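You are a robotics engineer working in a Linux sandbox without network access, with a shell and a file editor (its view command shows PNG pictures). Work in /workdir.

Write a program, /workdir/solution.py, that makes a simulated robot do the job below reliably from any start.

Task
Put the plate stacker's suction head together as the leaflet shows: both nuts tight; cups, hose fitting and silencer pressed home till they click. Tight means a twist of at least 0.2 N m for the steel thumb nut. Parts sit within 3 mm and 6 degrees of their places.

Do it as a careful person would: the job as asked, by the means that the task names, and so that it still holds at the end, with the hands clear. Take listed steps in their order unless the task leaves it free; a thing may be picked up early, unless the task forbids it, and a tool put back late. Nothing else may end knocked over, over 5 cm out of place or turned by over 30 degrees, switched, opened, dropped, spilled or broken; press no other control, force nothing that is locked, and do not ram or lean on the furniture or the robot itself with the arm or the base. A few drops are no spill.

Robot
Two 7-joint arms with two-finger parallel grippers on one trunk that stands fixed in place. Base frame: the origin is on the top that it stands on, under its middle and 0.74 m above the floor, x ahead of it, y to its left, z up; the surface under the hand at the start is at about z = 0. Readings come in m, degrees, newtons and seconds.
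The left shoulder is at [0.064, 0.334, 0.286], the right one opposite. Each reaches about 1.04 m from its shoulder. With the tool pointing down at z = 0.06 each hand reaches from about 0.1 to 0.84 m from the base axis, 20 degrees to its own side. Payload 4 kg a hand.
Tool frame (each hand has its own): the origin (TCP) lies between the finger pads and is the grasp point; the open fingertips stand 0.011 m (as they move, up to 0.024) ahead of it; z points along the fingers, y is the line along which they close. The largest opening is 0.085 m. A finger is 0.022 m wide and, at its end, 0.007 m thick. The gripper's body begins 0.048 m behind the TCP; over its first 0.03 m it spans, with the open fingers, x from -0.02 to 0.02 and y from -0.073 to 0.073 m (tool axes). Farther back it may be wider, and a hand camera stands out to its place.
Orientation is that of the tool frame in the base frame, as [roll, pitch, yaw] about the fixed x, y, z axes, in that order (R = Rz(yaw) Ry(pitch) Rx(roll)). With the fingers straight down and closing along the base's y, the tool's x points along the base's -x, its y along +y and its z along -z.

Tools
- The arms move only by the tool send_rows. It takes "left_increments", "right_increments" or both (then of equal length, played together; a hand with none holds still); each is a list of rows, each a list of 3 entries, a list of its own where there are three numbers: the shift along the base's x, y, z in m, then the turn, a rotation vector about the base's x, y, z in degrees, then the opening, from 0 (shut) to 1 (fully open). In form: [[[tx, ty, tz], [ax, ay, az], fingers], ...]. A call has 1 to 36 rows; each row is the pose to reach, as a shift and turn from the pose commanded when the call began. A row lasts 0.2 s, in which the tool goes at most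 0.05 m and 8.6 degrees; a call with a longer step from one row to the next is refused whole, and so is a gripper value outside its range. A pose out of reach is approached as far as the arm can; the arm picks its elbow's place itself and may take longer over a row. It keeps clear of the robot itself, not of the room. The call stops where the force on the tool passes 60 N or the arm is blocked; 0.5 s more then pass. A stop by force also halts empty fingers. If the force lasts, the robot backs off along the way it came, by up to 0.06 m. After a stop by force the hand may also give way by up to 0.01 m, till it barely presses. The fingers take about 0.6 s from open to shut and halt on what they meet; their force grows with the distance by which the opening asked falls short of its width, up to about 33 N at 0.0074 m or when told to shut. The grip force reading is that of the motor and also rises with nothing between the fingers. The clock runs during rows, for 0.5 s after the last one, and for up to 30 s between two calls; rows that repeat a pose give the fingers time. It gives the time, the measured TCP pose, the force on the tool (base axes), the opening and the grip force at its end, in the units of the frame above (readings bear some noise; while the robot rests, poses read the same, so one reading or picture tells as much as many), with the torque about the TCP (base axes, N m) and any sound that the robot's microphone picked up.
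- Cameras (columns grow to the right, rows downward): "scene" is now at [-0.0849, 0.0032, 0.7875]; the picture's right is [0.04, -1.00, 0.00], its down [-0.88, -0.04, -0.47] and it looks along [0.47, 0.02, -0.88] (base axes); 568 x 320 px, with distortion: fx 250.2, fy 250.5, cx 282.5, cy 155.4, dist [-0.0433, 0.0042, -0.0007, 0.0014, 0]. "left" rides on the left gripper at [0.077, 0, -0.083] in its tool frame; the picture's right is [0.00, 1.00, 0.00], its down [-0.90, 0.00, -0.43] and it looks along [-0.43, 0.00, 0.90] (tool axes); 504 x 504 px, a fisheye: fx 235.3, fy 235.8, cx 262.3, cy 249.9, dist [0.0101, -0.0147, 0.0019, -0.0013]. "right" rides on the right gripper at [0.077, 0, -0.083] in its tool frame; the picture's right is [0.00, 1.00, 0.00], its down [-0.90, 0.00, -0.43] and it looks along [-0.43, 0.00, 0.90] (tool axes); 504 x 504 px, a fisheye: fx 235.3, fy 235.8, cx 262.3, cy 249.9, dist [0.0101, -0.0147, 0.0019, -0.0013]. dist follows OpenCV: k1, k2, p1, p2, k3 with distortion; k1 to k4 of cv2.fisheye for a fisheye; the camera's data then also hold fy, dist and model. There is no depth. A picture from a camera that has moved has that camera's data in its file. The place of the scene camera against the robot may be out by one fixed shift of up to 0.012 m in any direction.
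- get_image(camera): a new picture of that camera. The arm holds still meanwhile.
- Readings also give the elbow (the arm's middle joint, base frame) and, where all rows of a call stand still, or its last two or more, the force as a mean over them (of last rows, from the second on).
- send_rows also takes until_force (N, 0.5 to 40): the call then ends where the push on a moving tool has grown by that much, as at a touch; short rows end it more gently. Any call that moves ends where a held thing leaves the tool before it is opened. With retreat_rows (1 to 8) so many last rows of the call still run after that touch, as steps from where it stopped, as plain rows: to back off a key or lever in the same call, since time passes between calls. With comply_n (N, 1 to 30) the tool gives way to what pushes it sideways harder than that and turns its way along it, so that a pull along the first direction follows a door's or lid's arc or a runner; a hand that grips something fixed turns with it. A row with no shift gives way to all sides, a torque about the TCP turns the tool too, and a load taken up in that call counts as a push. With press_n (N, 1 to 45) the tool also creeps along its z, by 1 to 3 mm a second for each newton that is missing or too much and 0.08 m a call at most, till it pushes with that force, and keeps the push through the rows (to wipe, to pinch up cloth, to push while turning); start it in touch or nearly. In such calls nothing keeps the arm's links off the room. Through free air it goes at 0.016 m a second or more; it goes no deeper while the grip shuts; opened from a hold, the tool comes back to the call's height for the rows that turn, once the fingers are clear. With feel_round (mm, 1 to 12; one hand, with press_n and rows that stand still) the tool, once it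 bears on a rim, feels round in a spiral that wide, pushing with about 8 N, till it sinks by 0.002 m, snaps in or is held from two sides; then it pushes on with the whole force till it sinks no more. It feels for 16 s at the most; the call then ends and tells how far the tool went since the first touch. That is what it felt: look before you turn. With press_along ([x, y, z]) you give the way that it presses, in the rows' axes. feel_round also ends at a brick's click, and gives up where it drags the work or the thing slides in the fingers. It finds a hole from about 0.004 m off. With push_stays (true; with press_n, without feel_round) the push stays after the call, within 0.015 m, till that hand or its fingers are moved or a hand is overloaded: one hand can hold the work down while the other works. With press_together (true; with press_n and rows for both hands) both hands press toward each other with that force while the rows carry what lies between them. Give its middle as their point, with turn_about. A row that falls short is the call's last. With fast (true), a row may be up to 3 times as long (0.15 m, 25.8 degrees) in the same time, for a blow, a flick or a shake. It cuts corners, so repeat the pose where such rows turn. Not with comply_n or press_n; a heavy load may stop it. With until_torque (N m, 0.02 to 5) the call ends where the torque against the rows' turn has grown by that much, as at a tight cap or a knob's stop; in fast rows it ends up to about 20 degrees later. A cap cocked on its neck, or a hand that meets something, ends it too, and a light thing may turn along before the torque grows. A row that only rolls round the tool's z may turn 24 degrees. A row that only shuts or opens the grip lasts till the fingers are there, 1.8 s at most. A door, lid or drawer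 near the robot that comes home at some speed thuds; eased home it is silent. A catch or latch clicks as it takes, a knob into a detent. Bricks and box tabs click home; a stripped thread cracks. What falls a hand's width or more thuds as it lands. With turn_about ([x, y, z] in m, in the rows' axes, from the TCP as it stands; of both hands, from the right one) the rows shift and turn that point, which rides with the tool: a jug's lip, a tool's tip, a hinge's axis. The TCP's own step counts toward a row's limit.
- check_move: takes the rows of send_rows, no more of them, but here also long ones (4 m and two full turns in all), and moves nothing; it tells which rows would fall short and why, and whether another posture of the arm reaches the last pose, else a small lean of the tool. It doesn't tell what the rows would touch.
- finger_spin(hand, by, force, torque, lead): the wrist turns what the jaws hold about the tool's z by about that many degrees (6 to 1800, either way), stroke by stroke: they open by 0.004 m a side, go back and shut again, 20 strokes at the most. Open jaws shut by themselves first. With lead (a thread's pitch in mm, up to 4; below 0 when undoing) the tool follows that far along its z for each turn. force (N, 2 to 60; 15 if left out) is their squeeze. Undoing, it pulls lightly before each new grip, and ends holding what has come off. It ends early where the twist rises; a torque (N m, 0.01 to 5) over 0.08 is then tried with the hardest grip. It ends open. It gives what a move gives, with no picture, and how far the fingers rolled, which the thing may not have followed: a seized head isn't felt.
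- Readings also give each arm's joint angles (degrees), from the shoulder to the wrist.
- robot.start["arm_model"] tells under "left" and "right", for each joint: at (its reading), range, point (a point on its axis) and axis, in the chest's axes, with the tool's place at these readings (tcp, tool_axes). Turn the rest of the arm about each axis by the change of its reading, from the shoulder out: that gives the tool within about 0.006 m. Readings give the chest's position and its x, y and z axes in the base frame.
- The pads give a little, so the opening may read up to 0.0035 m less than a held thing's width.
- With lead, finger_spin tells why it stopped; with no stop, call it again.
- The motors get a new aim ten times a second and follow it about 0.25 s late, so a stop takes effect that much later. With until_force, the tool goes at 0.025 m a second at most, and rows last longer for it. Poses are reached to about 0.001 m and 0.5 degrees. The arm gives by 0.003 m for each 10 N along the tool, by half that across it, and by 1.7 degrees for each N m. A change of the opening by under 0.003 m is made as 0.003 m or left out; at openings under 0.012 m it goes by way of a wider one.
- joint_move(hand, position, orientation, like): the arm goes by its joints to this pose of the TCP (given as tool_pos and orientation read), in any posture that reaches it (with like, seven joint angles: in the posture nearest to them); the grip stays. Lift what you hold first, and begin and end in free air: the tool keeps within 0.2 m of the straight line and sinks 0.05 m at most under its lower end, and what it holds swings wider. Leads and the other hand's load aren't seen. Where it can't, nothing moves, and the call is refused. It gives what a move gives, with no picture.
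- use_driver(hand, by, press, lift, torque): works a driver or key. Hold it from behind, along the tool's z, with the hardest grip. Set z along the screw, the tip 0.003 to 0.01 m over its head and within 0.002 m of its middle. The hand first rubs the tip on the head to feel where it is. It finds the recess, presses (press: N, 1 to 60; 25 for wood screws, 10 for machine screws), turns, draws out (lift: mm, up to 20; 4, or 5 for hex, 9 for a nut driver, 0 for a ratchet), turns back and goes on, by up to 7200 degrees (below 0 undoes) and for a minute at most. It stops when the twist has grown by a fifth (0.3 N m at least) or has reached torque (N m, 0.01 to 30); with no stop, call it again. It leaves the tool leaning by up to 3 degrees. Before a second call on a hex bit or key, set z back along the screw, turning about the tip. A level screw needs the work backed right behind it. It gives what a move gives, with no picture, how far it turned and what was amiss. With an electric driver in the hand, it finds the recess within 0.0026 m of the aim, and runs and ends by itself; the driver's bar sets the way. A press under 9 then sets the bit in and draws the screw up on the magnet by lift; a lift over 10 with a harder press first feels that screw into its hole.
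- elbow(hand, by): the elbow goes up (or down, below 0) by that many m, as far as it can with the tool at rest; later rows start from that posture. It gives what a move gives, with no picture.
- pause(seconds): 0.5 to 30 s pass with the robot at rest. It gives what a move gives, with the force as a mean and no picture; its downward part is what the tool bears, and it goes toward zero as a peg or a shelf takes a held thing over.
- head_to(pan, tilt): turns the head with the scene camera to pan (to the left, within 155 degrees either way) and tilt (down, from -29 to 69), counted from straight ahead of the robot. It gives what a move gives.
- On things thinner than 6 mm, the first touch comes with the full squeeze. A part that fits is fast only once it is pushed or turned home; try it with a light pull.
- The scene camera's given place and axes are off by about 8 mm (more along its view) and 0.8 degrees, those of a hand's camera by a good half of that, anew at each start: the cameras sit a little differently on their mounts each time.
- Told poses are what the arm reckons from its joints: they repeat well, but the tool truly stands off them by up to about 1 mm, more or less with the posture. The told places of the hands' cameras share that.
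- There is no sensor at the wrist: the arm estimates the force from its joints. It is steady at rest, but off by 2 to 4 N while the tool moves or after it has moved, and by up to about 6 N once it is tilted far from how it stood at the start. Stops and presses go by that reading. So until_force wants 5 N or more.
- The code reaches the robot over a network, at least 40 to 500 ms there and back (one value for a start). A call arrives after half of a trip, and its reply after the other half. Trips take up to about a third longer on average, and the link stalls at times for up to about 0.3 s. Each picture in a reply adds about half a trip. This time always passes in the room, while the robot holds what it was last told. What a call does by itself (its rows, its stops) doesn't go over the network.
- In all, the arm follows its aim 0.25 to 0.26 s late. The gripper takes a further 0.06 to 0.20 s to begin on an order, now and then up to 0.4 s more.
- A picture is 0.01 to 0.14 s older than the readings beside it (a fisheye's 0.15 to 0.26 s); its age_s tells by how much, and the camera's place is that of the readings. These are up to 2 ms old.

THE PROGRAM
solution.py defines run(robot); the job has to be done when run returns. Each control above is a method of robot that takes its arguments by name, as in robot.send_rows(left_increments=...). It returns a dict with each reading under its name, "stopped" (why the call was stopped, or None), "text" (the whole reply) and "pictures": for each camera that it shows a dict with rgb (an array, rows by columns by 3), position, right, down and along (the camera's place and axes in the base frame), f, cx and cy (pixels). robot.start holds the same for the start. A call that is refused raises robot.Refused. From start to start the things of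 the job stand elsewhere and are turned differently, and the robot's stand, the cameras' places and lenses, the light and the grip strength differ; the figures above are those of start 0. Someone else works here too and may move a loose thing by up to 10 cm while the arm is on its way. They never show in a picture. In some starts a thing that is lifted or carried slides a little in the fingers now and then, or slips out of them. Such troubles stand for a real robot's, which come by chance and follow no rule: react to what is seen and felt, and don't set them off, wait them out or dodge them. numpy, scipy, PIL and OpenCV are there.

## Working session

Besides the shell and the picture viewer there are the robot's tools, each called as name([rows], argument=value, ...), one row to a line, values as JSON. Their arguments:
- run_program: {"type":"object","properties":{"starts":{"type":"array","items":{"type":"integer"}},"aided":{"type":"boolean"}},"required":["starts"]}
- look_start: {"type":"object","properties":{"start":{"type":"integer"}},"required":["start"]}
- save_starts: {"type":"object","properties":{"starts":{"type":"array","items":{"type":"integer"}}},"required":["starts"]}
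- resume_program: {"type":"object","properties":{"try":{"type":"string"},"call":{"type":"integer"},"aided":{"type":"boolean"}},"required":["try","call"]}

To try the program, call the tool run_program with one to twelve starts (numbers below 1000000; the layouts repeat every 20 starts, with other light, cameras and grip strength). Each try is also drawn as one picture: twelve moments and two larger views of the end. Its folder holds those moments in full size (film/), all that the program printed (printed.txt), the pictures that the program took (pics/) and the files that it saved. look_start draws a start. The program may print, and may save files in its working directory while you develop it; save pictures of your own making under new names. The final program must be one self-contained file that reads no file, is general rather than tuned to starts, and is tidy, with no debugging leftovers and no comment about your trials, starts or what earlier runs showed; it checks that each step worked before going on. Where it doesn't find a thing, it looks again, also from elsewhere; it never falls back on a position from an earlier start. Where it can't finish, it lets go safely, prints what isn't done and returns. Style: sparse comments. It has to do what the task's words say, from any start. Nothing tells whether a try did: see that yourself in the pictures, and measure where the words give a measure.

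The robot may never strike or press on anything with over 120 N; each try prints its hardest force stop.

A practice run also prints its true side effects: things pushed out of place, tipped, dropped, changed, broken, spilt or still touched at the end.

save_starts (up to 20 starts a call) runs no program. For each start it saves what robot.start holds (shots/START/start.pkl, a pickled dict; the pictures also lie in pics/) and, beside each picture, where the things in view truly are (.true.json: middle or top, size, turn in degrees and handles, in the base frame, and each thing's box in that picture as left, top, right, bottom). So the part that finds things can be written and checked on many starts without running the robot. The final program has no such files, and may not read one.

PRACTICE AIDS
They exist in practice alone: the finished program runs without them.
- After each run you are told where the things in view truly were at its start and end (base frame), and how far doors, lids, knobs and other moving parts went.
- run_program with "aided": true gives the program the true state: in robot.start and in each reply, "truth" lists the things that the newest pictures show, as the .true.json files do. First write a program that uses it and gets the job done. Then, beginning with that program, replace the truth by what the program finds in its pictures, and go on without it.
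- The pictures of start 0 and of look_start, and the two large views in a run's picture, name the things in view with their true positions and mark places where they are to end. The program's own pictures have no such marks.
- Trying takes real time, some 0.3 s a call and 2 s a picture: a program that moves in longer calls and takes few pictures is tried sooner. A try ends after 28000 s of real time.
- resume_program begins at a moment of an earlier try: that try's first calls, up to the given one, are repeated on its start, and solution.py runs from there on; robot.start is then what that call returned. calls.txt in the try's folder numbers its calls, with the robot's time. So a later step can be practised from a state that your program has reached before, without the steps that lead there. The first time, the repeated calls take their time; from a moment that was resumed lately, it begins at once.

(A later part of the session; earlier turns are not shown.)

```bash
cd /workdir && cat src/e3_sight.py
```

```text
# ---------------------------------------------------------------- finding parts

# Per skin: weight, mean and spread of log brightness, log red/green and log blue/green, all relative to the table.
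LOOKS = {
    TABLE: [(3.0, (0, 0, 0), (0.08, 0.016, 0.022))],
    SHADE: [(0.4, (-0.35, 0.005, -0.01), (0.2, 0.025, 0.04))],
    STEEL: [(0.6, (-0.1, -0.085, 0.19), (0.42, 0.03, 0.05)), (0.4, (-0.55, -0.02, 0.05), (0.28, 0.035, 0.07))],
    DARK: [(1.0, (-0.95, -0.06, 0.16), (0.35, 0.04, 0.08)), (0.3, (-1.8, 0, 0.05), (0.5, 0.1, 0.2))],
    PLEATS: [(0.5, (-0.2, -0.03, 0.08), (0.3, 0.022, 0.04))],
    BRASS: [(0.6, (-0.3, 0.14, -0.7), (0.35, 0.06, 0.22)), (0.4, (-1.1, 0.24, -1.0), (0.5, 0.13, 0.38))],
    BRONZE: [(0.5, (-0.5, 0.22, -0.3), (0.3, 0.07, 0.11))],
    BLUE: [(1.0, (-0.55, -0.55, 0.68), (0.4, 0.16, 0.16))],
    RED: [(1.0, (-0.65, 0.74, -0.4), (0.45, 0.16, 0.22))],
}
MAY_SHOW = [(TABLE, SHADE, 1), (STEEL, SHADE, 1), (STEEL, DARK, 0.6), (STEEL, PLEATS, 0.5), (DARK, STEEL, 0.3),
            (PLEATS, SHADE, 0.5), (PLEATS, STEEL, 0.3), (BRASS, BRONZE, 0.4), (BRONZE, BRASS, 0.2)]
PASSES_FOR = {TABLE: [TABLE], STEEL: [STEEL, DARK, BLUE, PLEATS, TABLE], BLUE: [BLUE, DARK], DARK: [DARK, STEEL],
              PLEATS: [PLEATS, STEEL, DARK], BRASS: [BRASS, BRONZE, DARK], BRONZE: [BRONZE, BRASS],
              RED: [RED, BRONZE, DARK], HOLE: [STEEL, DARK, BLUE, PLEATS, TABLE],
              PAPER: list(range(SHADE)), OTHER: list(range(SHADE))}
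SHINY = (STEEL, BRASS)
RANGE = 0.4


def grown(mask, by):
    return cv2.dilate(mask.astype(np.uint8), cv2.getStructuringElement(cv2.MORPH_ELLIPSE, (2 * by + 1,) * 2)) > 0


def backdrop(view, shapes):
    """Per pixel the distance to the nearest of the shapes, its skin, and whether that is a raised level top."""
    h, w = view.rgb.shape[:2]
    uv = np.stack(np.meshgrid(np.arange(0.5, w, 2), np.arange(0.5, h, 2)), -1)
    rays = view.rays(uv)
    depth, skin = np.full(uv.shape[:2], 9.0, np.float32), np.full(uv.shape[:2], OTHER, np.uint8)
    for shape in shapes + view.robot:
        away, size = shape.pose.p - view.cam.p, np.linalg.norm(shape.half)
        i = np.nonzero(rays @ away > (np.sqrt(away @ away - size ** 2) if away @ away > size ** 2 else -np.inf))
        far = shape.hit(view.cam.p, rays[i])
        skin[i] = np.where(far < depth[i], shape.skin, skin[i])
        depth[i] = np.minimum(far, depth[i])
    skin[~view.inside(uv, 3)], depth[~view.inside(uv, 3)] = OTHER, 0
    height = np.float32(view.cam.p[2] + depth * rays[..., 2])
    level = np.uint8((cv2.morphologyEx(height, cv2.MORPH_GRADIENT, np.ones((3, 3))) < 5e-5) & (height > 0.01))
    return [cv2.resize(layer, (w, h), interpolation=cv2.INTER_NEAREST) for layer in (depth, skin, level)]


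def bare_tops(view, tops):
    """How likely each pixel of the steel tops shows only the top, whose shine changes smoothly; nan elsewhere."""
    light, bare = np.log(view.rgb + 4).mean(-1), np.full(tops.shape, np.nan, np.float32)
    _, labels, stats, _ = cv2.connectedComponentsWithStats(np.uint8(tops))
    for label in 1 + np.flatnonzero(stats[1:, 4] > 800):
        at = np.nonzero(labels == label)
        y, x = ((axis - axis.mean()) / 100 for axis in at)
        terms = np.column_stack([x ** a * y ** b for a in range(4) for b in range(4 - a)])
        off = light[at] - np.median(light[at])
        for scale in (0.3, 0.15, 0.08, 0.05):
            weighted = terms.T / (1 + (off / scale) ** 2) ** 2
            off = light[at] - terms @ np.linalg.solve(weighted @ terms + 0.01 * np.eye(10), weighted @ light[at])
        bare[at] = np.maximum(np.exp(-0.5 * (off / 0.08) ** 2), 0.5 * np.exp(-0.5 * (off / 0.28) ** 2) * (off < 0))
    return bare


def skin_odds(view, table):
    """How likely each pixel shows each skin, with the light taken from the table around it.

    Where a glint clips a channel, the colour read is only a bound on the true one.
    """
    log = np.log(view.rgb + 4)
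    colour = np.dstack([log.mean(-1), log[..., 0] - log[..., 1], log[..., 2] - log[..., 1]])
    colour -= np.median(colour[table], 0)
    plain = np.float32(table & (np.abs(colour) < (0.45, 0.04, 0.055)).all(-1))[..., None]
    small = cv2.resize(np.dstack([colour * plain, plain]), (63, 63), interpolation=cv2.INTER_AREA)
    light = cv2.resize(cv2.GaussianBlur(small, (0, 0), 2.5), colour.shape[1::-1])
    colour -= light[..., :3] / (light[..., 3:] + 0.02)

    clipped = view.rgb > 248
    may_rise = np.dstack([clipped.any(-1), clipped[..., 0], clipped[..., 2]])
    may_fall = clipped[..., 1:2] & (False, True, True)

    def density(skin, weight, mean, spread):
        off = (colour - np.float32(mean)) / np.float32(spread)
        if skin in SHINY:
            off[np.where(off < 0, may_rise, may_fall)] = 0
        return weight / np.prod(spread) * np.exp(-0.5 * (off ** 2).sum(-1))

    odds = np.array([sum(density(skin, *look) for look in LOOKS[skin]) for skin in sorted(LOOKS)], np.float32)
    odds /= odds.sum(0) + 0.02
    mixed = odds.copy()
    for skin, look, share in MAY_SHOW:
        mixed[skin] += share * odds[look]
    return mixed[:SHADE]


def appraise(view, shapes, keen=False):
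    """Notes in the view how much each pixel speaks for each skin and against what the shapes would show there.

    A keen look also notices steel on steel tops, but shadows there with it.
    """
    view.depth, skin, level = backdrop(view, shapes)
    table = (skin == TABLE) & (view.depth < 0.6)
    odds = skin_odds(view, table if table.sum() > 500 else skin < PAPER)
    near = {s: grown(skin == s, 7 if s == OTHER else 2) for s in PASSES_FOR}
    passes = np.zeros(odds.shape, bool)
    for s, mask in near.items():
        passes[PASSES_FOR[s]] |= mask
    passes[[STEEL, DARK, PLEATS]] |= near[BLUE] & near[TABLE]
    bare = bare_tops(view, (level > 0) & np.isin(skin, (STEEL, DARK)) & ~near[OTHER] & keen)
    expected = np.where(passes, odds, 0).max(0) * np.nan_to_num(bare, nan=1)
    odds[[STEEL, DARK, PLEATS]] *= 1 - 0.7 * np.nan_to_num(bare) ** 2
    view.gain = np.float16(np.log(odds + 0.05) - np.log(expected + 0.05))
    view.gain[:, skin >= PAPER] = 0
    view.table = np.float16(odds[TABLE])
    return view


def paint(view, kind, pose):
    """The pixels that the part would cover in the picture, and their skins."""
    uv = view.project(pose(kind.pieces))
    corner = np.floor(uv.min((0, 1))).astype(int)
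    w, h = np.ceil(uv.max((0, 1))).astype(int) - corner + 1
    patch = np.zeros((h, w), np.uint8)
    eye = pose.local(view.cam.p)[2]
    for i in np.argsort([-abs((a[1] + b[1]) / 2 - eye) for a, b, _ in kind.sections]):
        cv2.fillConvexPoly(patch, cv2.convexHull(np.int32((uv[i] - corner) * 16)), kind.sections[i][2], shift=4)
    rows, columns = np.nonzero(patch)
    return rows + corner[1], columns + corner[0], patch[rows, columns]


def evidence(view, kind, pose, shifts, taken=None):
    """The gain of each pixel of the part for each shift of it; nan where it is hidden."""
    middle = pose(kind.length / 2 * EZ)
    rows, columns, skins = paint(view, kind, pose)
    thin = 1 + len(rows) // 500
    du, dv = np.int32(np.round(view.project(middle + shifts) - view.project(middle))).T
    h, w = view.depth.shape
    at = np.clip(rows[::thin] + dv[:, None], 0, h - 1), np.clip(columns[::thin] + du[:, None], 0, w - 1)
    gain = np.float32(view.gain[skins[::thin], at[0], at[1]])
    hidden = view.depth[at] < np.linalg.norm(middle - view.cam.p) - 0.6 * np.abs(kind.pieces).max() - 0.005
    return np.where(hidden if taken is None else hidden | taken[at], np.nan, gain), thin


def support(views, kind, pose, shifts, taken):
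    total = np.zeros(len(shifts))
    for view in views:
        gain, thin = evidence(view, kind, pose, shifts, taken.get(view))
        total += np.nansum(gain, 1) * thin
    return total


def verdict(view, part):
    """Whether the part shows where it is believed to be: its mean gain, or None where the view cannot tell."""
    if not watching([view], part.middle):
        return None
    gain = evidence(view, part.kind, part.pose, grid(0.002, 0.001))[0]
    gain = gain[np.nansum(gain, 1).argmax()]
    telling = np.abs(np.nan_to_num(gain)) > 0.5
    return float(gain[telling].mean()) if telling.mean() > 0.4 else None


def watching(views, point):
    found = []
    for view in views:
        uv, far = view.project(point), np.linalg.norm(point - view.cam.p)
        if far < RANGE and view.inside(uv, 15) and view.depth[int(uv[1]), int(uv[0])] > far - 0.02:
            found.append(view)
    return found


def witnesses(views, part):
    """The newest view, and the three nearest of the others that show something at the part's place."""
    near = sorted(watching(views[1:], part.middle), key=lambda view: np.linalg.norm(view.cam.p - part.middle))
    return views[:1] + list(itertools.islice((view for view in near if (verdict(view, part) or 0) > -1), 3))


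def covered(view, parts):
    mask = np.zeros(view.depth.shape, bool)
    for part in parts:
        if view.inside(view.project(part.middle), -80):
            rows, columns, _ = paint(view, part.kind, part.pose)
            mask[np.clip(rows, 0, mask.shape[0] - 1), np.clip(columns, 0, mask.shape[1] - 1)] = True
    return mask


def blobs(view, parts):
    """Patches that neither the station nor a known part accounts for: their ray, area and share of each skin."""
    odd = (view.gain[1:].max(0) > 1.5) & ~grown(covered(view, parts), 3) & (view.depth < RANGE)
    odd = cv2.morphologyEx(np.uint8(odd), cv2.MORPH_CLOSE, np.ones((3, 3), np.uint8))
    odd = cv2.morphologyEx(odd, cv2.MORPH_OPEN, np.ones((3, 3), np.uint8))
    _, labels, stats, centres = cv2.connectedComponentsWithStats(odd)
    for i in 1 + np.argsort(-stats[1:, 4]):
        mask = labels == i
        area = stats[i, 4] * (np.median(view.depth[mask]) / view.f[0]) ** 2
        if area > 1.1e-4:
            yield view.rays(centres[i]), area, np.bincount(view.gain[1:, mask].argmax(0) + 1, minlength=8) / mask.sum()


def levels(fixtures, point):
    """Heights of the tops under and next to a point."""
    rays = unit(np.array([(x, y, -1) for x in (-0.004, 0, 0.004) for y in (-0.004, 0, 0.004)]))
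    tops = 2 + np.min([s.hit(np.r_[point[:2], 2], rays) for s in fixtures if s.skin < PAPER], 0) * rays[:, 2]
    return {round(z, 3) for z in tops if -0.01 < z < 0.12}


def rests_along(view, ray, kinds, fixtures, taken):
    """Resting parts that may account for what the view shows along the ray: a few of each sort, the best first."""
    def at_height(z):
        return view.cam.p + ray * (z - view.cam.p[2]) / min(ray[2], -0.1)

    floors = [z for z in set().union(*(levels(fixtures, at_height(z)) for z in np.arange(0.01, 0.13, 0.019)))
              if z in levels(fixtures, at_height(z + 0.012))]
    guesses, kept, counts = [], [], collections.Counter()
    for kind in kinds:
        shifts = grid(0.07, 0.005) if kind is PLATE else grid(0.014, 0.002)
        for rest, z in itertools.product(kind.rests(), floors + [PLATE_REST.p[2]] * (kind is PLATE)):
            pose = rest.shifted(at_height(z + rest(kind.length / 2 * EZ)[2]) * (1, 1, 0) + z * EZ)
            total = support([view], kind, pose, shifts, taken)
            guesses.append((total.max(), Part(kind, pose.shifted(shifts[total.argmax()]))))
    guesses.sort(key=lambda guess: -guess[0])
    for total, part in guesses:
        sort = part.kind, round(part.pose.axis[2])
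        counts[sort] += 1
        if counts[sort] <= 4 and total > 0.3 * guesses[0][0]:
            kept.append(part)
    return kept


def identify(views, ray, kinds, fixtures, others):
    """The resting part that best accounts for what the first view shows along the ray; kinds holds their odds."""
    taken = {views[0]: covered(views[0], others)}
    guesses = rests_along(views[0], ray, kinds, fixtures, taken)
    if not guesses:
        return None
    views = witnesses(views, guesses[0])
    taken.update({view: covered(view, others) for view in views[1:]})
    part = max(guesses, key=lambda part: score(views, part, taken) * kinds[part.kind] * (1 if part.upright else 0.9))
    part.range = min(np.linalg.norm(view.cam.p - part.middle) for view in views) if len(views) > 2 else RANGE
    return part if part.kind not in GREY or any(sharpness(view, part) > 0.55 for view in views) else None


def scrutinise(views, suspect, kinds, fixtures, others):
    """The part, at rest or leaning, that views from several sides show at the suspect's place, if there is one."""
    taken = {view: covered(view, others) for view in views}
    shapes = fixtures + [shape for other in others for shape in other.shapes()]
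    guesses = [suspect] + rests_along(views[0], unit(suspect.middle - views[0].cam.p), kinds, fixtures, taken)
    guesses.sort(key=lambda part: -settle(views, part, taken))
    for kind in {part.kind for part in guesses}:
        guesses += unrested(views, next(part for part in guesses if part.kind is kind), taken)
    merits = {}
    for part in guesses:
        share = refine(views, part, shapes)
        points = part.surface(0.004)
        gaps = np.min([s.distance(points) + s.pad for s in shapes if s.skin != PAPER], 0)
        sunk = min(np.max([gaps] + [-s.distance(points) for s in fixtures if s.skin == HOLE], 0).min() + 0.0015, 0)
        colour = support(views, part.kind, part.pose, np.zeros((1, 3)), taken)[0]
        area = sum(len(paint(view, part.kind, part.pose)[0]) for view in views)
        if share + min(colour / area, 0.8) / 2 > 0.76 and sunk > -0.004:
            merits[part] = colour * share * np.exp(sunk / 0.006) * (0.88 if part.askew else 1)
    return max(merits, key=merits.get, default=None)


def unrested(views, part, taken):
    """The part at the heights and leans that the views back best, whatever may hold it there."""
    kind, ray = part.kind, unit(part.middle - views[0].cam.p)
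    along = [ray * (z - part.middle[2]) / ray[2] for z in np.arange(0.005, 0.135, 0.005)]
    shifts = (grid(0.004, 0.004)[:, None] + along).reshape(-1, 3)
    limit = np.radians(40 if kind is PLATE else 180)
    leans = [v for v in grid(limit, limit / 8) if np.linalg.norm(v) < 1.01 * limit]
    poses = [part.moved(np.r_[0, 0, 0, part.pose.R @ v]) for v in leans]
    totals = np.array([support(views, kind, pose, shifts, taken) for pose in poses])
    found = []
    for i in np.argsort(-totals.max(1)):
        if len(found) < 3 and all(angle(poses[i].axis, other.pose.axis) > 50 for other in found):
            found.append(Part(kind, poses[i].shifted(shifts[totals[i].argmax()])))
    for part, (turned, step) in itertools.product(found, ((8, 0.002), (4, 0.001), (2, 0.001), (2, 0.001))):
        shifts = grid(2 * step, step, np.arange(-2, 3) * step)
        turns = grid(1, 1, (-1, 0, 1) if kind is PLATE else (0,)) * np.radians(turned) * (0.5 if kind is PLATE else 1)
        poses = [part.moved(np.r_[0, 0, 0, part.pose.R @ v]) for v in turns]
        totals = np.array([support(views, kind, pose, shifts, taken) for pose in poses])
        i, k = np.unravel_index(totals.argmax(), totals.shape)
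        part.pose, part.askew = poses[i].shifted(shifts[k]), True
    return found


def settle(views, part, taken):
    """Shifts and turns the part on its support to where the views back it best."""
    for reach, yaws in ((0.006, (0,)), (0.002, (0, -7, 7)), (0.001, (0, -3, 3))):
        shifts = grid(reach, 0.001)
        level = abs(part.pose.axis[2]) > 0.99 and part.kind is not PLATE
        turns = np.radians(yaws[:1 if level else 3]) * (0.3 if part.kind is PLATE else 1)
        poses = [part.moved(np.r_[0, 0, 0, 0, 0, yaw]) for yaw in turns]
        totals = np.array([support(views, part.kind, pose, shifts, taken) for pose in poses])
        i, k = np.unravel_index(totals.argmax(), totals.shape)
        part.pose = poses[i].shifted(shifts[k])
    return totals.max()


def sharpness(view, part):
    """How much of the part's outline lies on edges of the picture, from 0 to 1."""
    points, tangents = part_edges(view, part.kind, part.pose, [])
    if len(points) < 10:
        return 0.5
    steps = view.steps(*view.normals(part.pose(points), tangents @ part.pose.R.T), np.array([-0.7, 0, 0.7])).max(1)
    return float((steps / (steps + 8)).mean())


def score(views, part, taken):
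    return settle(views, part, taken) * np.mean([sharpness(view, part) for view in views]) ** 3


def likely_kinds(area, shares):
    kinds = [BUSH, SILENCER] * int(shares[BRASS] + shares[BRONZE] > 0.25) + [CUP] * int(shares[RED] > 0.25)
    kinds += [FITTING] * int(shares[BLUE] > 0.15)
    kinds += GREY * int(shares[[STEEL, DARK, PLEATS]].sum() > 0.6 and area < 0.0025)
    return kinds + [PLATE] * int(area > 0.0016 and shares[[STEEL, DARK]].sum() > 0.7)


def part_edges(view, kind, pose, shapes):
    points, tangents = kind.edges(pose.local(view.cam.p))
    core = [shape.placed(pose) for shape in kind.core]
    seen = view.in_sight(pose(points), shapes) & view.in_sight(pose(points), core, 0.0004)
    return points[seen], tangents[seen]


def refine(views, part, shapes, spread=None, reaches=(3, 2, 1.5)):
    """Fits the part's outline to the views; all but the first may be off by a little. Returns the share that fits."""
    def place(v, i):
        return part.moved(v).shifted(v[3 + 3 * i:6 + 3 * i] * (i > 0)), views[i].cam

    if spread is None:
        spread = np.r_[0.002, 0.002, 0.002 if part.askew else 0.0005, np.radians([4 if part.askew else 0.4] * 2 + [4])]
    spread = np.r_[spread, [0.0005] * 3 * (len(views) - 1)]
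    v, share = fit_edges(views, place, lambda v, i: part_edges(views[i], part.kind, place(v, i)[0], shapes),
                         np.zeros(len(spread)), spread, reaches)
    part.pose = part.moved(v)
    return share


def measure(views, part, others, shapes):
    views = witnesses(views, part)
    if not part.askew and not part.racked:
        settle(views, part, {view: covered(view, others) for view in views})
    return refine(views[:3], part, shapes)


def shows_at(view, part, shapes):
    """Whether the part's outline shows in the picture at its height, give or take a little."""
    trial = Part(part.kind, part.pose)
    share = refine([view], trial, shapes, np.r_[0.0007, 0.0007, 0.002, np.radians([1, 1, 0.3])], (2.5, 1.5))
    return share > 0.45 and np.linalg.norm(trial.middle - part.middle) < max(0.0022, 0.05 * part.kind.size)


def perched(view, station, shapes):
    """The plate, if it lies on the stems. Over the fixture only its outline tells, not its colour."""
    pose = station * Pose(STEM_TOP * EZ, about_z(90))
    shifts = grid(0.036, 0.002, (0, -0.005, -0.01, -0.015))
    part = Part(PLATE, match_outline(view, pose, PLATE.edges(EZ), shifts, range(-14, 15, 2)), True)
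    part.askew = True
    return [part] if refine([view], part, shapes, reaches=(5, 3, 2, 1.5)) > 0.7 else []


def nuts_on_steel(view, shapes):
    """Nuts that stand on the steel tops. They shine as the tops do, so only their outline tells."""
    rims = joined([circle(NUT.length * EZ, NUT.width / 2, 30), circle(NUT.length * EZ, NUT.bore, 20)])
    for top in (shape for shape in shapes if shape.skin == STEEL and shape.half[:2].min() > 0.03):
        spots = grid(0.135, 0.0015)
        spots = top.pose(spots[(np.abs(spots) <= top.half).all(1)] + top.half[2] * EZ)
        heads = spots + NUT.length * EZ
        room = clearance(shapes, heads[:, None]) > 0.011
        spots = spots[room & (np.linalg.norm(heads - view.cam.p, axis=1) < 0.3) & view.in_sight(heads, shapes)]
        if len(spots):
            part = Part(NUT, match_outline(view, Pose(spots[0]), rims, spots - spots[0], (0,)), True)
            if refine([view], part, shapes) > 0.76:
                part.askew = True
                yield part


def bar_offset(view, station, shapes):
    """How far the bar shows from where it is reckoned to be; this takes out the error of the arm's posture."""
    visible = station_edges(view, station, bar_outline(), shapes)
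    v, share = fit_edges([view], lambda v, i: (station.shifted(v), view.cam), lambda v, i: visible, np.zeros(3),
                         [0.001] * 3, (2.5, 1.5))
    return v if share > 0.5 and len(visible[0]) > 40 else np.zeros(3)


def find_leaflet(views, station):
    """The middle of the leaflet's lower edge: there is table in front of it and beside it, but not on it."""
    slope = turn(np.radians(30) * EY)
    edge = [(0, y, 0.004) for y in np.linspace(-0.2, 0.2, 21)]
    sides = np.array([(0, y, z) for y in (-0.21, 0.21) for z in np.linspace(0.01, 0.08, 8)])
    inner = np.vstack([np.add(edge, 0.004 * EZ), sides * (1, 0.975, 1)]) @ slope.T
    outer = np.vstack([np.add(edge, -0.008 * EX), (sides * (1, 1.025, 1)) @ slope.T])
    pose, best = station * Pose((0.24, 0, 0)), 0.0
    for shifts, yaws in ((grid(0.12, 0.008), range(-16, 17, 2)), (grid(0.008, 0.002), (-1, -0.5, 0, 0.5, 1))):
        scores = np.zeros((len(yaws), len(shifts)))
        for view, (i, yaw) in itertools.product(views, enumerate(yaws)):
            turned = Pose(pose.p, about_z(yaw) @ pose.R)
            table = np.float32(view.table) * (view.depth > 0.12) * (view.depth < 2)
            clear = np.float32(view.depth > 0.12)
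            a, b = (view.project(turned(points) + shifts[:, None]) for points in (outer, inner))
            scores[i] += ((sample(table, a) - sample(table, b)) * sample(clear, a) * sample(clear, b)).sum(1)
        i, k = np.unravel_index(scores.argmax(), scores.shape)
        pose, best = Pose(pose.p + shifts[k], about_z(yaws[i]) @ pose.R), scores.max()
    return pose if best > 25 else None
```

```bash
cd /workdir && cat src/g_cell.py
```

```text
# ---------------------------------------------------------------- moving about the station

SWIVELS = (0, 25, -25, 50, -50, 75, -75)


def stack(poses):
    return np.array([pose.p for pose in poses]), np.array([pose.R for pose in poses])


def spread_out(points, p, R):
    return points @ R.transpose(0, 2, 1) + p[:, None]


def apart(point, places):
    return all(np.linalg.norm(point - place) > 0.015 for place in places)


def between(a, b, step, joints=7):
    return np.linspace(a, b, int(np.abs(b - a)[:joints].max() / step) + 2)


class Cell:
    """Both arms, what stands around them, and moves that keep clear of it."""

    def __init__(self, robot):
        self.robot = robot
        self.arms = [Arm(robot, 'left'), Arm(robot, 'right')]
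        self.station = self.plate = None
        self.fixtures = POST + UNSEEN
        self.leaflet, self.shadow = [], []
        self.parts, self.views = [], []
        self.failed, self.cleared, self.viewpoints = [], [], []
        self.chance = np.random.default_rng(0)

    def other(self, arm):
        return self.arms[arm is self.arms[0]]

    def scenery(self, but=()):
        parts = [shape for part in self.parts if part not in but for shape in part.shapes()]
        return self.fixtures + self.leaflet + self.shadow + parts

    def obstacles(self, arm, but=()):
        rival = self.other(arm)
        return self.scenery(but) + [rival.column(), rival.upright()]

    def loose(self, kind=None):
        return [part for part in self.parts if not part.fixed and kind in (None, part.kind)]

    def unlisted(self, kind, sure=False):
        """How many parts of the kind are not listed, or not listed as sure."""
        return STOCK[kind] - sum(part.kind is kind and (part.sure or not sure) for part in self.parts)

    def is_new(self, part):
        return apart(part.middle, self.cleared) and all(
            shape.distance(part.middle) > (0.3 * part.kind.size if other.kind is part.kind else 0.002)
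            for other in self.parts for shape in other.shapes())

    def observe(self, view):
        """Brings the list of loose parts up to date with a new picture."""
        appraise(view, self.scenery(self.loose()))
        self.views = [view] + self.views[:19]
        for part in self.loose():
            gain = verdict(view, part)
            far = np.linalg.norm(part.middle - view.cam.p) / part.range
            if gain is not None and (gain < -1.2 if part.sure else gain < -0.3 or far < (1.1 if gain < 0.8 else 0.9)):
                self.parts.remove(part)
                if gain > -1.5:
                    self.recognise(unit(part.middle - view.cam.p), ALIKE[part.kind])
        for ray, area, shares in blobs(view, self.loose()):
            self.recognise(ray, likely_kinds(area, shares))

    def recognise(self, ray, kinds):
        odds = {kind: 1 if self.unlisted(kind) > 0 else 0.5 for kind in kinds if self.unlisted(kind, sure=True) > 0}
        part = identify(self.views, ray, odds, self.scenery(self.loose()), self.loose())
        if part and (verdict(self.views[0], part) or 0) > 0.8 and self.is_new(part):
            self.parts.append(part)

    def limb_gap(self, arm, q, shapes):
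        points = arm.chain.forward(q)[0]
        return clearance(shapes + [BEHIND_POST], *limb_spheres(points), enough=0.06)

    def postures(self, arm, poses, rises, near=None):
        """For each pose the best joint angles at the last of the rises above it, and their cost."""
        chain, (p, R) = arm.chain, stack(poses)
        q, good = chain.postures(p, R, SWIVELS)
        n = q.shape[1]
        q, good, p, R = q.reshape(-1, 7), good.ravel(), np.repeat(p, n, 0), np.repeat(R, n, 0)
        good &= q[:, 0] * arm.outward > np.radians(-80)
        cost = np.where(good, 0.5 * np.abs(q[:, 2]) + 0.15 * np.abs(q[:, 4]) + 0.3 * (q[:, 5] < 0), np.inf)
        shapes = self.fixtures + self.leaflet + [self.other(arm).column(), self.other(arm).upright()]
        for rise in (0, *rises):
            i = np.flatnonzero(np.isfinite(cost) & (chain.margins(q).min(1) > 0))
            if not len(i):
                return q[::n], np.full(len(poses), np.inf)
            q[i], reached = chain.track(q[i], p[i] + rise * EZ, R[i])
            margin, gap = chain.margins(q[i]), self.limb_gap(arm, q[i], shapes)
            penalty = (np.maximum(1 - margin / (25, 15, 25, 10, 25, 15, 25), 0) ** 2).sum(1) + (0.06 - gap) * 10
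            good = reached & (margin > (6, 6, 6, 1.5, 6, 4, 6)).all(1) & (gap > 0.01)
            cost, before = np.full(len(q), np.inf), cost
            cost[i] = np.where(good, before[i] + penalty / (1 + len(rises)), np.inf)
        cost += 0.12 * np.abs(q - (arm.q if near is None else near)).max(1)
        best = cost.reshape(-1, n).argmin(1) + n * np.arange(len(poses))
        return q[best], cost[best]

    def gaps(self, arm, q):
        """How far the arm and its load stay from all else in each of the postures."""
        points, _, R = arm.chain.forward(q)
        shapes = self.scenery() + self.other(arm).shapes()
        local, radii = arm.spheres()
        hand = clearance(shapes + [arm.column()], spread_out(local, points[:, -1], R), radii)
        return np.minimum(hand, self.limb_gap(arm, q, shapes))

    def detours(self, arm, q, scatter):
        """Postures around q through which a way may lead: higher up, tucked in, swung aside and scattered."""
        chain, rises = arm.chain, np.array([0.05, 0.12, 0.22])[:, None]
        pose = chain.pose(q)
        higher = chain.track(np.tile(q, (3, 1)), pose.p + rises * EZ, np.tile(pose.R, (3, 1, 1)), 6)[0]
        tucked = np.r_[q[0], np.radians([-5, 0, 95, 0, 90]), q[6]]
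        swung = [p + np.radians([pan, 0, 0, 0, 0, 0, 0]) for p in (*higher, tucked) for pan in (0, 20, -20, 50, -50)]
        toward = np.linspace(q, tucked, scatter)
        swung += list(toward + self.chance.normal(0, (0.1, 0.1, 0.2, 0.2, 0.2, 0.2, 0.1), toward.shape))
        swung = np.clip(swung, chain.low + 0.04, chain.high - 0.04)
        return swung[self.gaps(arm, swung) > 0.012]

    def waypoints(self, arm, goal, scatter=0):
        """The shortest clear way to a posture, in pieces that the robot will not bend much."""
        nodes = np.vstack([arm.q, goal, self.detours(arm, arm.q, scatter), self.detours(arm, goal, scatter)])
        lengths = np.linalg.norm((nodes[:, None] - nodes) * (1, 1, 1, 1, 0.5, 0.5, 0.3), axis=-1) + 0.2
        needs = np.minimum(self.gaps(arm, nodes) - 0.002, 0.009 if scatter else 0.02)

        @functools.cache
        def clear(i, k):
            return self.gaps(arm, between(nodes[i], nodes[k], 0.04)).min() >= min(needs[i], max(needs[k], 0))

        while True:
            before, way = dijkstra(lengths, indices=0, return_predecessors=True)[1], [1]
            if before[1] < 0 and not scatter:
                return self.waypoints(arm, goal, scatter=40)
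            if before[1] < 0:
                raise Trouble(f'there is no clear way for the {arm.side} arm')
            while way[0]:
                way.insert(0, before[way[0]])
            blocked = next((leg for leg in zip(way, way[1:]) if not clear(*leg)), None)
            if not blocked:
                return [q for i, k in zip(way, way[1:]) for q in between(nodes[i], nodes[k], 1.1, 6)[1:]]
            lengths[blocked] = np.inf

    def travel(self, arm, goal):
        """Goes by the joints to a posture in free air, after the other arm has made way."""
        if not self.other(arm).parked:
            self.park(self.other(arm))
        self.follow(arm, goal)

    def follow(self, arm, goal):
        """Where the robot refuses a joint move, a piece of the same way is gone in rows."""
        for _ in range(10):
            try:
                for q in self.waypoints(arm, goal):
                    if arm.swing(q)['stopped']:
                        raise Trouble(arm.reply['stopped'])
                return
            except Refusal:
                far = np.abs(q - arm.q).max()
                if arm.line(arm.chain.pose(arm.q + (q - arm.q) * min(1, 0.3 / far)), 0.015)['stopped']:
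                    raise Trouble(arm.reply['stopped']) from None
                if far < 0.3 and np.allclose(q, goal):
                    return
        raise Trouble(f'the {arm.side} arm does not get there')

    def park(self, arm):
        self.follow(arm, np.r_[np.radians([85 * arm.outward, 0, 0, 100, 0, 80]), np.clip(arm.q[6], -2.6, 2.6)])
        arm.parked = True

    def look(self, arm):
        """A picture from the arm's camera at rest."""
        picture = self.robot.get_image(camera=arm.side)['pictures'][arm.side]
        own = [s.placed(arm.pose) for s in sum(gripper_shapes(arm.width), [])]
        body = own + [arm.column()] + self.other(arm).shapes()
        return View(picture, arm.pose * arm.mount, arm.pose, arm.width, body)

    def vantage(self, arm, point, distance, avoid, slant):
        """A posture from which the camera sees the point at that slant, and not from the places to avoid."""
        poses, costs = [], []
        for yaw, tilt, aside in itertools.product(range(0, 360, 30), (-25, -10, 5, 20), (0.0, 0.35)):
            R = attitude(yaw, tilt)
            ray = R @ turn(aside * EY) @ arm.mount.axis
            poses.append(Pose(point - distance * ray - R @ arm.mount.p, R))
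            same = sum(max(0.0, 1 - angle(ray, point - place) / (30 + slant)) for place in avoid)
            costs.append(((angle(ray, -EZ) - slant) / (40 - slant / 2)) ** 2 + 0.3 * aside + abs(tilt) / 150 + 2 * same)
        p, R = stack(poses)
        shapes = self.obstacles(arm) + [arm.column()]
        local, radii = arm.spheres(0.085)
        free = clearance(shapes, spread_out(local, p, R), radii) > 0.02
        back = unit(p + R @ arm.mount.p - point)
        screens = self.fixtures + [arm.column(), self.other(arm).column(), self.other(arm).upright()]
        blocked = sum(np.any([s.hit(point + 0.02 * d + 0.012 * EZ, back) < distance for s in screens], 0)
                      for d in (EX, -EX, EY, -EY))
        q, cost = self.postures(arm, poses, ())
        cost = np.where(free, cost + costs + 0.4 * blocked, np.inf)
        return q[cost.argmin()], cost.min()

    def look_at(self, point, distance, avoid=(), slant=0):
        options = [(*self.vantage(arm, point, distance, avoid, slant), arm) for arm in self.arms if not arm.held]
        for q, cost, arm in sorted(options, key=lambda option: option[1] + 0.5 * option[2].parked):
            if np.isfinite(cost):
                with contextlib.suppress(Trouble):
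                    self.travel(arm, q)
                    if arm.width < 0.08:
                        arm.set_width(0.085)
                    return self.look(arm)
        return None

    def find_station(self):
        """Finds the blue fixture plate roughly with the scene camera."""
        self.park(self.arms[1])
        self.park(self.arms[0])
        for pan in (None, 0, 35, -35):
            if pan is not None:
                self.robot.head_to(pan=pan, tilt=62)
            picture = self.robot.get_image(camera='scene')['pictures']['scene']
            pose = rough_station(View(picture, camera_pose(picture)))
            if pose:
                return self.set_station(pose)
        raise Trouble('the fixture was not found')

    def set_station(self, pose):
        self.station = pose
        self.fixtures = POST + [s.placed(pose) for s in FIXTURES]
        self.leaflet = leaflet_shapes(pose * Pose((0.24, 0, 0)), spare=0.04)

    def calibrate(self, arm, first):
        """Measures from turned views of the bar how the camera sits on the hand, and where the bar is for this arm."""
        views = []
        side = np.sign(arm.chain.foot[1])
        for yaw, y, z, tilt in ((0, 0.0, 0.13, 0), (90, 0.0, 0.15, 0), (180, 0.0, 0.13, 0), (150, 0.02, 0.17, -15)):
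            poses = [self.station * Pose((0, y * side + dy, z), attitude(yaw * s, tilt))
                     for s in (1, -1) for dy in (0, -0.05 * side)]
            q, cost = self.postures(arm, poses, ())
            if np.isfinite(cost.min()):
                self.travel(arm, q[(cost + (0, 0.5, 0, 0.5)).argmin()])
                arm.set_width(0.085)
                views.append(self.look(arm))
        if len(views) < 3:
            raise Trouble('the bar is out of reach')
        mount, bar, share = fit_mount(views, arm.mount, self.station)
        if share < 0.6:
            raise Trouble('the bar does not show as expected')
        arm.mount = mount
        if first:
            self.set_station(Pose(bar.p * (1, 1, 0), bar.R))
        arm.bias = arm.bias + self.station.p - bar.p
        for view in views:
            view.cam = view.tool.shifted(self.station.p - bar.p) * mount
        return views

    def locate_leaflet(self, views):
        """Till the leaflet's stand is found, the arms keep out of all the room behind the fixture."""
        for y in (0.15, -0.15, 0.0):
            leaflet = find_leaflet([appraise(view, self.fixtures) for view in views], self.station)
            if leaflet:
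                self.leaflet = leaflet_shapes(leaflet)
                return
            views = views + list(filter(None, [self.look_at(self.station((0.15, y, 0)), 0.3)]))

    def survey(self):
        """Measures the station and lists the parts. Those that belong in a rack are confirmed before they are taken."""
        self.find_station()
        views = [view for arm in self.arms for view in self.calibrate(arm, arm is self.arms[0])]
        self.locate_leaflet(views)
        self.parts = [Part(STEM, self.station * Pose(place), True) for place in STEM_RACK]
        self.plate = Part(PLATE, self.station * PLATE_REST, True)
        self.plate.fixed = True
        self.parts.append(self.plate)
        self.shadow = [PLATE_SHADOW.placed(self.station)]
        for view in views:
            self.observe(view)

    def examine(self, suspect):
        """Looks at a doubtful part from three sides and lists anew what is truly there."""
        views, place = [], suspect.middle
        for slant in (0, 45, 45):
            view = self.look_at(place, 0.2, self.viewpoints[-5:] if slant else (), slant)
            if view:
                views.append(appraise(view, self.scenery(self.loose()), keen=True))
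                self.viewpoints.append(view.cam.p)
        self.views, self.parts = views + self.views, [part for part in self.parts if part is not suspect]
        kinds = [kind for kind in ALIKE[suspect.kind] if self.unlisted(kind) > 0] or [suspect.kind]
        part = views and scrutinise(views, suspect, kinds, self.scenery(self.loose()), self.loose())
        if not part:
            self.cleared.append(place)
            return None
        part.sure = True
        self.parts.append(part)
        return part

    def scan(self, kind, point, distance, avoid=()):
        """Looks around the point for a missing part, and examines whatever might be one."""
        view = self.look_at(point, distance, avoid)
        if not view:
            return None
        racked = [Part(STEM, self.station * Pose(place), True) for place in STEM_RACK if kind is STEM]
        self.parts += [part for part in racked if self.is_new(part) and shows_at(view, part, self.scenery())]
        if kind is NUT:
            self.parts += list(filter(self.is_new, nuts_on_steel(view, self.scenery())))
        self.observe(view)
        fixtures, others = self.scenery(self.loose()), self.loose()
        for ray, area, shares in list(blobs(appraise(view, fixtures, keen=True), others)):
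            if kind in likely_kinds(area, shares) and self.unlisted(kind) > 0:
                for suspect in rests_along(view, ray, [kind], fixtures, {view: covered(view, others)})[:1]:
                    shows = (verdict(view, suspect) or 0) > 0.5 or sharpness(view, suspect) > 0.55
                    if shows and self.is_new(suspect):
                        self.examine(suspect)
        for other in self.loose():
            doubtful = other.kind is not kind and not other.sure and (self.failed or self.unlisted(other.kind) < 0)
            if doubtful and other.kind in ALIKE[kind] and self.unlisted(kind) > 0 and watching([view], other.middle):
                self.examine(other)
        return view

    def failures(self, part):
        return sum(np.linalg.norm((pose.p - part.middle)[:2]) < 0.05 for pose in self.failed)

    def candidates(self, kind, near):
        """The parts of a kind. When those listed run out, the table is searched twice over, from near outward."""
        spots = self.station([(x, y, 0) for x in (-0.3, -0.14, 0.0, 0.15, 0.3) for y in np.linspace(-0.5, 0.5, 6)])
        spots = sorted([near * (1, 1, 0), *spots], key=lambda spot: np.linalg.norm(spot - near))
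        places, offered = collections.defaultdict(list), []
        for distance in (0.27, 0.22):
            for i, spot in enumerate(spots):
                while fresh := [part for part in self.loose(kind) if apart(part.middle, offered)]:
                    part = min(fresh, key=lambda p: self.failures(p) // 2 + np.linalg.norm(p.middle - self.station.p))
                    offered.append(part.middle)
                    yield part
                if self.unlisted(kind, sure=True) < 1:
                    return
                view = self.scan(kind, spot, distance, places[i])
                places[i] += [view.cam.p] if view else []
            self.parts = [part for part in self.parts if part.sure or part.kind is kind]
        self.cleared = []
```

```bash
cd /workdir && cat src/h_planner.py src/f_arm.py
```

```text
# ---------------------------------------------------------------- choosing how to take a part and set it down

HOVER = 0.05


class Stance:
    """One way to have the tool at a part: the part's pose, the tool's, the opening, and the posture above it."""

    def __init__(self, part, tool, opening, cost):
        self.part, self.tool, self.opening, self.cost, self.q = part, tool, opening, cost, None


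class Plan:
    """Its aim is to seat the part, to stage it on the table or to drag it; onward is the cost of what remains."""

    def __init__(self, aim, arm, grasp, pick, place):
        self.aim, self.arm, self.grasp, self.pick, self.place, self.onward = aim, arm, grasp, pick, place, 20.0
        self.cost = grasp.cost + pick.cost + place.cost + 0.4 * arm.parked


def rolled(kind, pose):
    """The poses that a part's symmetry makes equal; on a lying part some have their y axis level."""
    if kind is not PLATE:
        y = unit(np.cross(EZ, pose.axis)) if abs(pose.axis[2]) < 0.97 else unit(np.cross(pose.axis, EX))
        pose = Pose(pose.p, np.column_stack([np.cross(y, pose.axis), y, pose.axis]))
    return [pose * Pose(R=about_z(roll)) for roll in kind.rolls]


def verticals(poses):
    return np.array([np.r_[pose.R[2], pose.p[2]] for pose in poses]).reshape(-1, 4)


def leanings(ups, grasp):
    """The cost of the hand's lean for each of the part's verticals; inf where it leans too far or meets the table."""
    _, y, z = (ups[:, :3] @ grasp.tool.R).T
    low = (ups[:, :3] @ grasp.corners.T).min(1) + ups[:, 3]
    return np.where((z < -0.45) & (np.abs(y) < 0.3) & (low > 0.0009), 1.5 * (1 + z) + 4 * np.abs(y), np.inf)


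def free_stances(grasp, poses, shapes, margins=(0.0,), shift=None):
    """Those of the part's poses at which the hand, open by a margin, can come down from above and go on by shift."""
    leans = leanings(verticals(poses), grasp)
    pairs, best = [(poses[i], poses[i] * grasp.tool) for i in np.flatnonzero(np.isfinite(leans))], {}
    way = [rise * EZ for rise in (0, 0.006, 0.016, 0.03, HOVER)]
    way += [] if shift is None else [*np.linspace(0.2 * shift, shift, 5), shift + 0.02 * EZ, shift + HOVER * EZ]
    for rank, margin in enumerate(margins if pairs else ()):
        opening = min(0.085, grasp.width + 2 * margin)
        local, radii = gripper_spheres(opening)
        p, R = stack([tool for _, tool in pairs])
        points = spread_out(local, p, R)
        raised = [s for s in shapes if s.skin != TABLE]
        gaps = np.array([clearance(raised, points + offset, radii + 0.003 * (radii > 0.01), 0.012) for offset in way])
        for i in np.flatnonzero((gaps.min(0) > 0.0009) & ((points[..., 2] - radii).min(1) > 0.0007)):
            cost = 1.5 * (1 - min(gaps[1:, i].min() / 0.007, 1)) ** 2 + 0.4 * rank + leans[np.isfinite(leans)][i]
            if i not in best or cost < best[i].cost:
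                best[i] = Stance(*pairs[i], opening, cost)
    return list(best.values())


def best_stance(cell, arm, stances, rise, near=None):
    if not stances:
        return None
    p, R = stack([s.tool for s in stances])
    local, radii = gripper_spheres(stances[0].opening)
    points = spread_out(local[radii > 0], p, R)
    columns = [a.column() for a in cell.arms] + [cell.other(arm).upright()]
    gaps = np.minimum(*(clearance(columns, points + up * EZ, radii[radii > 0]) for up in (0, rise)))
    q, cost = cell.postures(arm, [s.tool for s in stances], (rise / 2, rise), near)
    cost = np.where(gaps > 0.004, cost + [s.cost for s in stances] + 30 * (0.03 - gaps), np.inf)
    for failed in cell.failed:
        cost += 1.5 * (np.linalg.norm(p - failed.p, axis=1) < 0.03) * ((R * failed.R).sum((1, 2)) > 2.7)
    i = cost.argmin()
    if not np.isfinite(cost[i]):
        return None
    chosen = Stance(stances[i].part, stances[i].tool, stances[i].opening, cost[i])
    chosen.q = q[i]
    return chosen


def best_hand(cell, stances):
    options = [(arm, stance) for arm in cell.arms for stance in [best_stance(cell, arm, stances, HOVER)] if stance]
    return min(options, key=lambda option: option[1].cost + option[0].parked, default=(None, None))


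def free_spots(cell, part, toward):
    """Places on the table with room around them, the handiest first and well apart from each other."""
    room = part.kind.size + 0.06
    spots = cell.station(grid(0.45, 0.025))
    shapes = [s for s in cell.scenery([part]) if s.skin != TABLE] + [arm.column() for arm in cell.arms]
    gaps = clearance(shapes, spots[:, None] + 0.008 * EZ, enough=room)
    reach = np.array([np.abs(np.linalg.norm((spots - arm.chain.foot)[:, :2], axis=1) - 0.45) for arm in cell.arms])
    cost = 8 * (room - gaps) + np.maximum(reach - 0.12, 0).sum(0) + 0.5 * np.linalg.norm(spots - toward, axis=1)
    cost[(gaps < room - 0.04) | (TABLE_TOP.distance(cell.station.local(spots) - 0.05 * EZ) > -0.049)] = np.inf
    while np.isfinite(cost.min()):
        spot = spots[cost.argmin()]
        cost[np.linalg.norm(spots - spot, axis=1) < 0.1] = np.inf
        yield spot


class Planner:
    """Ways to bring one part somewhere with one hand, from where it is or from any of the given poses."""

    def __init__(self, cell, part, poses=None):
        self.cell, self.part, self.kind, self.shapes = cell, part, part.kind, cell.scenery([part])
        self.starts = [start for pose in poses or [part.grounded] for start in rolled(part.kind, pose)]
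        self.picks = functools.cache(self.picks)

    def picks(self, grasp):
        stances = free_stances(grasp, self.starts, self.shapes, (0.007, 0.004, 0.002))
        return [(arm, pick) for arm in self.cell.arms for pick in [best_stance(self.cell, arm, stances, HOVER)] if pick]

    def plan(self, aim, choices, goals, rise=HOVER):
        """The cheapest way to one of the goals, coming down from rise above it, with a few of each list of grasps."""
        ends, least, plans = [pose for goal in goals for pose in rolled(self.kind, goal)], {}, []
        sides = verticals(self.starts), verticals(ends)
        for grasps in choices:
            costs = ((g, g.cost + sum(leanings(ups, g).min(initial=np.inf) for ups in sides)) for g in grasps)
            least.update(itertools.islice((entry for entry in costs if np.isfinite(entry[1])), 0, 5, 2))
        for grasp in sorted(least, key=least.get):
            if len(plans) > 9 or any(plan.cost < least[grasp] + 0.8 for plan in plans):
                break
            poses = [pose.shifted(grasp.short * EZ) for pose in ends]
            places = free_stances(grasp, poses, self.shapes, (0.003,)) if self.picks(grasp) else []
            for arm, pick in self.picks(grasp) if places else ():
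                place = best_stance(self.cell, arm, places, rise, pick.q)
                plans += [Plan(aim, arm, grasp, pick, place)] if place else []
        return min(plans, key=lambda plan: plan.cost, default=None)

    def seating(self, seat):
        return self.plan('seat', self.kind.seating_grasps(), [self.cell.station * seat.pose], seat.rise)

    def setting_down(self, goals):
        return self.plan('stage', self.kind.staging_grasps(), goals)

    def staging(self, seat):
        """A plan that sets the part down on the table as it is best seated from, or else best turned from."""
        spots = list(itertools.islice(free_spots(self.cell, self.part, self.cell.station(seat.pose.p)), 7))
        plans, (upright, lying) = [], self.kind.steady_rests()
        topples = self.part.pose.axis[2] < -0.7 and self.kind is not NUT
        let_go = [self.kind.tipped(rest) for rest in lying] if topples else lying
        for rests, goals in ((upright, upright), (lying, let_go)):
            anyhow = self.setting_down([goal.shifted(spot) for goal in goals for spot in spots[:3]])
            for spot in spots if anyhow else ():
                there = Planner(self.cell, self.part, [rest.shifted(spot) for rest in rests])
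                onward = there.seating(seat)
                if not onward and rests is lying:
                    onward = there.setting_down([rest.shifted(spot) for rest in upright])
                if not onward:
                    continue
                i = np.argmax([rest.axis @ onward.pick.part.axis for rest in rests])
                plan = self.setting_down([goals[i].shifted(spot)])
                if plan:
                    plan.onward = onward.cost + 4 * (onward.aim == 'stage')
                    plans.append(plan)
                    if plan.onward < 4 or len(plans) > 2:
                        return min(plans, key=lambda plan: plan.onward + 0.5 * plan.cost)
        if not anyhow and self.part.pose.axis[2] < -0.95:
            anyhow = self.setting_down([self.kind.resting(frame_of(-EZ)).shifted(spot) for spot in spots[:2]])
        return min(plans, key=lambda plan: plan.onward + 0.5 * plan.cost, default=anyhow)

    def graspable(self, shift):
        poses = [start.shifted(shift) for start in self.starts]
        grasps = (grasp for grasps in self.kind.staging_grasps() for grasp in grasps[:1])
        return any(free_stances(grasp, poses, self.shapes, (0.006,)) for grasp in grasps)

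    def ways_out(self):
        """Level shifts that keep the part off everything, first those that leave the fingers room around it."""
        points = self.part.surface(0.005)
        shapes = [s for s in self.shapes if top_of(s) > points[:, 2].min() + 0.003]
        shapes += [arm.column() for arm in self.cell.arms]
        shifts = np.array([far * about_z(yaw) @ EX for far in (0.02, 0.04, 0.065, 0.1) for yaw in range(0, 360, 15)])
        gaps = np.array([clearance(shapes, points + k / 10 * shifts[:, None], enough=0.05) for k in range(11)])
        ends = self.cell.station.local(self.part.middle + shifts) * (1, 1, 0) - 0.04 * EZ
        free = (gaps.min(0) > min(gaps[0, 0], 0) - 0.001) & (TABLE_TOP.distance(ends) < -0.039)
        ways = [shifts[i] for i in np.argsort(0.1 * np.linalg.norm(shifts, axis=1) - gaps[-1]) if free[i]]
        return [*itertools.islice(filter(self.graspable, ways), 8), *ways[:12]]

    def dragging(self):
        """A plan that draws the part into the open with the shut fingertips on its top."""
        body, axis, heights = self.part.shapes(), self.part.pose.axis, np.arange(0.003, self.kind.length, 0.005)
        up = axis * np.sign(axis[2]) if abs(axis[2]) > 0.8 else unit(EZ - axis[2] * axis)
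        above = self.part.pose(heights[:, None] * EZ) + up
        tops = {tuple(np.round(p - (min(s.hit(p, -up) for s in body) - 0.0012) * up, 4)) for p in above}
        poses = [Pose(top, frame_of(up) @ about_z(yaw)) for top in tops for yaw in range(0, 360, 15)]
        for shift, tilt in itertools.product(self.ways_out(), (0, 25, -25, 45)):
            grasp = Grasp(tool_at(attitude(0, tilt), 0.0, 0.0, 11 * np.sign(tilt), 0), 0.0)
            stances = free_stances(grasp, [s.part for s in free_stances(grasp, poses, body)], self.shapes, shift=shift)
            for stance in stances:
                stance.cost += 30 * np.linalg.norm(stance.part.p - self.part.middle)
            arm, pick = best_hand(self.cell, stances)
            if pick:
                place = Stance(self.part.pose.shifted(shift), pick.tool.shifted(shift), 0.0, 0.0)
                return Plan('drag', arm, grasp, pick, place)
        return None

    def best(self, seat):
        direct = self.seating(seat)
        staged = None if direct and direct.cost < 5.5 and not self.part.askew else self.staging(seat)
        if direct and not (staged and (self.part.askew or staged.onward + 1.2 < direct.cost)):
            return direct
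        return staged or self.dragging()


# ---------------------------------------------------------------- one arm

class Arm:
    """Poses are in the frame of the measured station; bias leads from the arm's own readings to it.

    held is the part in the hand, with its pose in the tool's frame.
    """

    def __init__(self, robot, side):
        self.robot, self.side = robot, side
        self.chain = Chain(robot.start['arm_model'][side], np.array(robot.start['chest position']))
        self.outward = np.sign(self.chain.foot[1]) * self.chain.signs[0]
        self.bias = np.zeros(3)
        self.read(robot.start)
        self.aim, self.grip = self.told, 1.0
        self.mount = Pose(CAMERA_AT, (self.told.inv() * camera_pose(robot.start['pictures'][side])).R)
        self.held, self.parked, self.snapped = None, False, False

    def read(self, reply):
        def of(name):
            return reply[f'{self.side}_{name}']
        self.reply = reply
        self.told = Pose(of('tool_pos'), Rotation.from_euler('xyz', of('orientation'), degrees=True).as_matrix())
        self.q = np.radians(of('joint angles'))
        self.width = of('grip_width')

    @property
    def pose(self):
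        return self.told.shifted(self.bias)

    @property
    def goal(self):
        return self.aim.shifted(self.bias)

    def call(self, control, aim, **arguments):
        try:
            reply = getattr(self.robot, control)(**arguments)
        except self.robot.Refused as refusal:
            raise Refusal(f'{control} was refused: {refusal}') from None
        self.read(reply)
        self.parked = False
        self.snapped |= 'snap' in str(reply.get('heard'))
        astray = aim is None or reply['stopped'] or any('out of reach' in key for key in reply)
        self.aim = self.told if astray else aim
        if self.held and (self.width < 0.004 or 'left the tool' in str(reply['stopped'])):
            self.held = None
            raise Trouble('it slipped out of the fingers')
        return reply

    def rows(self, goal, step):
        shift, twist = goal.p - self.goal.p, np.degrees(rotvec(goal.R @ self.aim.R.T))
        n = int(np.clip(np.ceil(max(np.linalg.norm(shift) / step, np.linalg.norm(twist) / 6)), 1, 30))
        return [[(shift * k / n).tolist(), (twist * k / n).tolist(), self.grip] for k in range(1, n + 1)]

    def line(self, goal, step=0.025, hold=0, **options):
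        rows = self.rows(goal, step)
        aim = None if 'press_n' in options else goal.shifted(-self.bias)
        return self.call('send_rows', aim, **{f'{self.side}_increments': rows + rows[-1:] * hold}, **options)

    def descend(self, goal, force=8, step=0.003):
        """Goes on till it bears on something; returns how far above the goal that was."""
        self.line(goal, step, until_force=force)
        return self.pose.p[2] - goal.p[2]

    def press(self, force):
        return self.line(self.goal, hold=4, press_n=force, press_along=[0, 0, -1])

    def rise(self, height):
        return self.line(self.goal.shifted(height * EZ), 0.012)

    def set_width(self, width):
        self.grip = float(np.clip(width / 0.085, 0, 1))
        return self.line(self.goal)

    def swing(self, q):
        pose = self.chain.pose(q)
        orientation = Rotation.from_matrix(pose.R).as_euler('xyz', degrees=True)
        return self.call('joint_move', pose, hand=self.side, position=pose.p.tolist(), orientation=orientation.tolist(),
                         like=np.degrees(q).tolist())

    def column(self):
        return rod(self.chain.foot * (1, 1, 0), self.chain.foot + 0.175 * EZ, 0.047, pad=0.004)

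    def upright(self):
        """The room that the upper arm takes when it is parked."""
        return rod(self.chain.foot + 0.1 * EZ, self.chain.foot + 0.56 * EZ, 0.062)

    def shapes(self):
        points = self.chain.forward(self.q[None])[0][0]
        hand = block((-40, 100), (-75, 75), (-170, 24)).placed(self.pose)
        return [self.column(), rod(points[1], points[3], 0.058), rod(points[3], points[5], 0.055),
                rod(points[5], self.pose((0, 0, -0.1)), 0.048), hand]

    def spheres(self, width=None):
        points, radii = gripper_spheres(self.width if width is None else width)
        extra = self.held.surface(0.012) if self.held else np.zeros((0, 3))
        return np.vstack([points, extra]), np.r_[radii, np.zeros(len(extra))]
```

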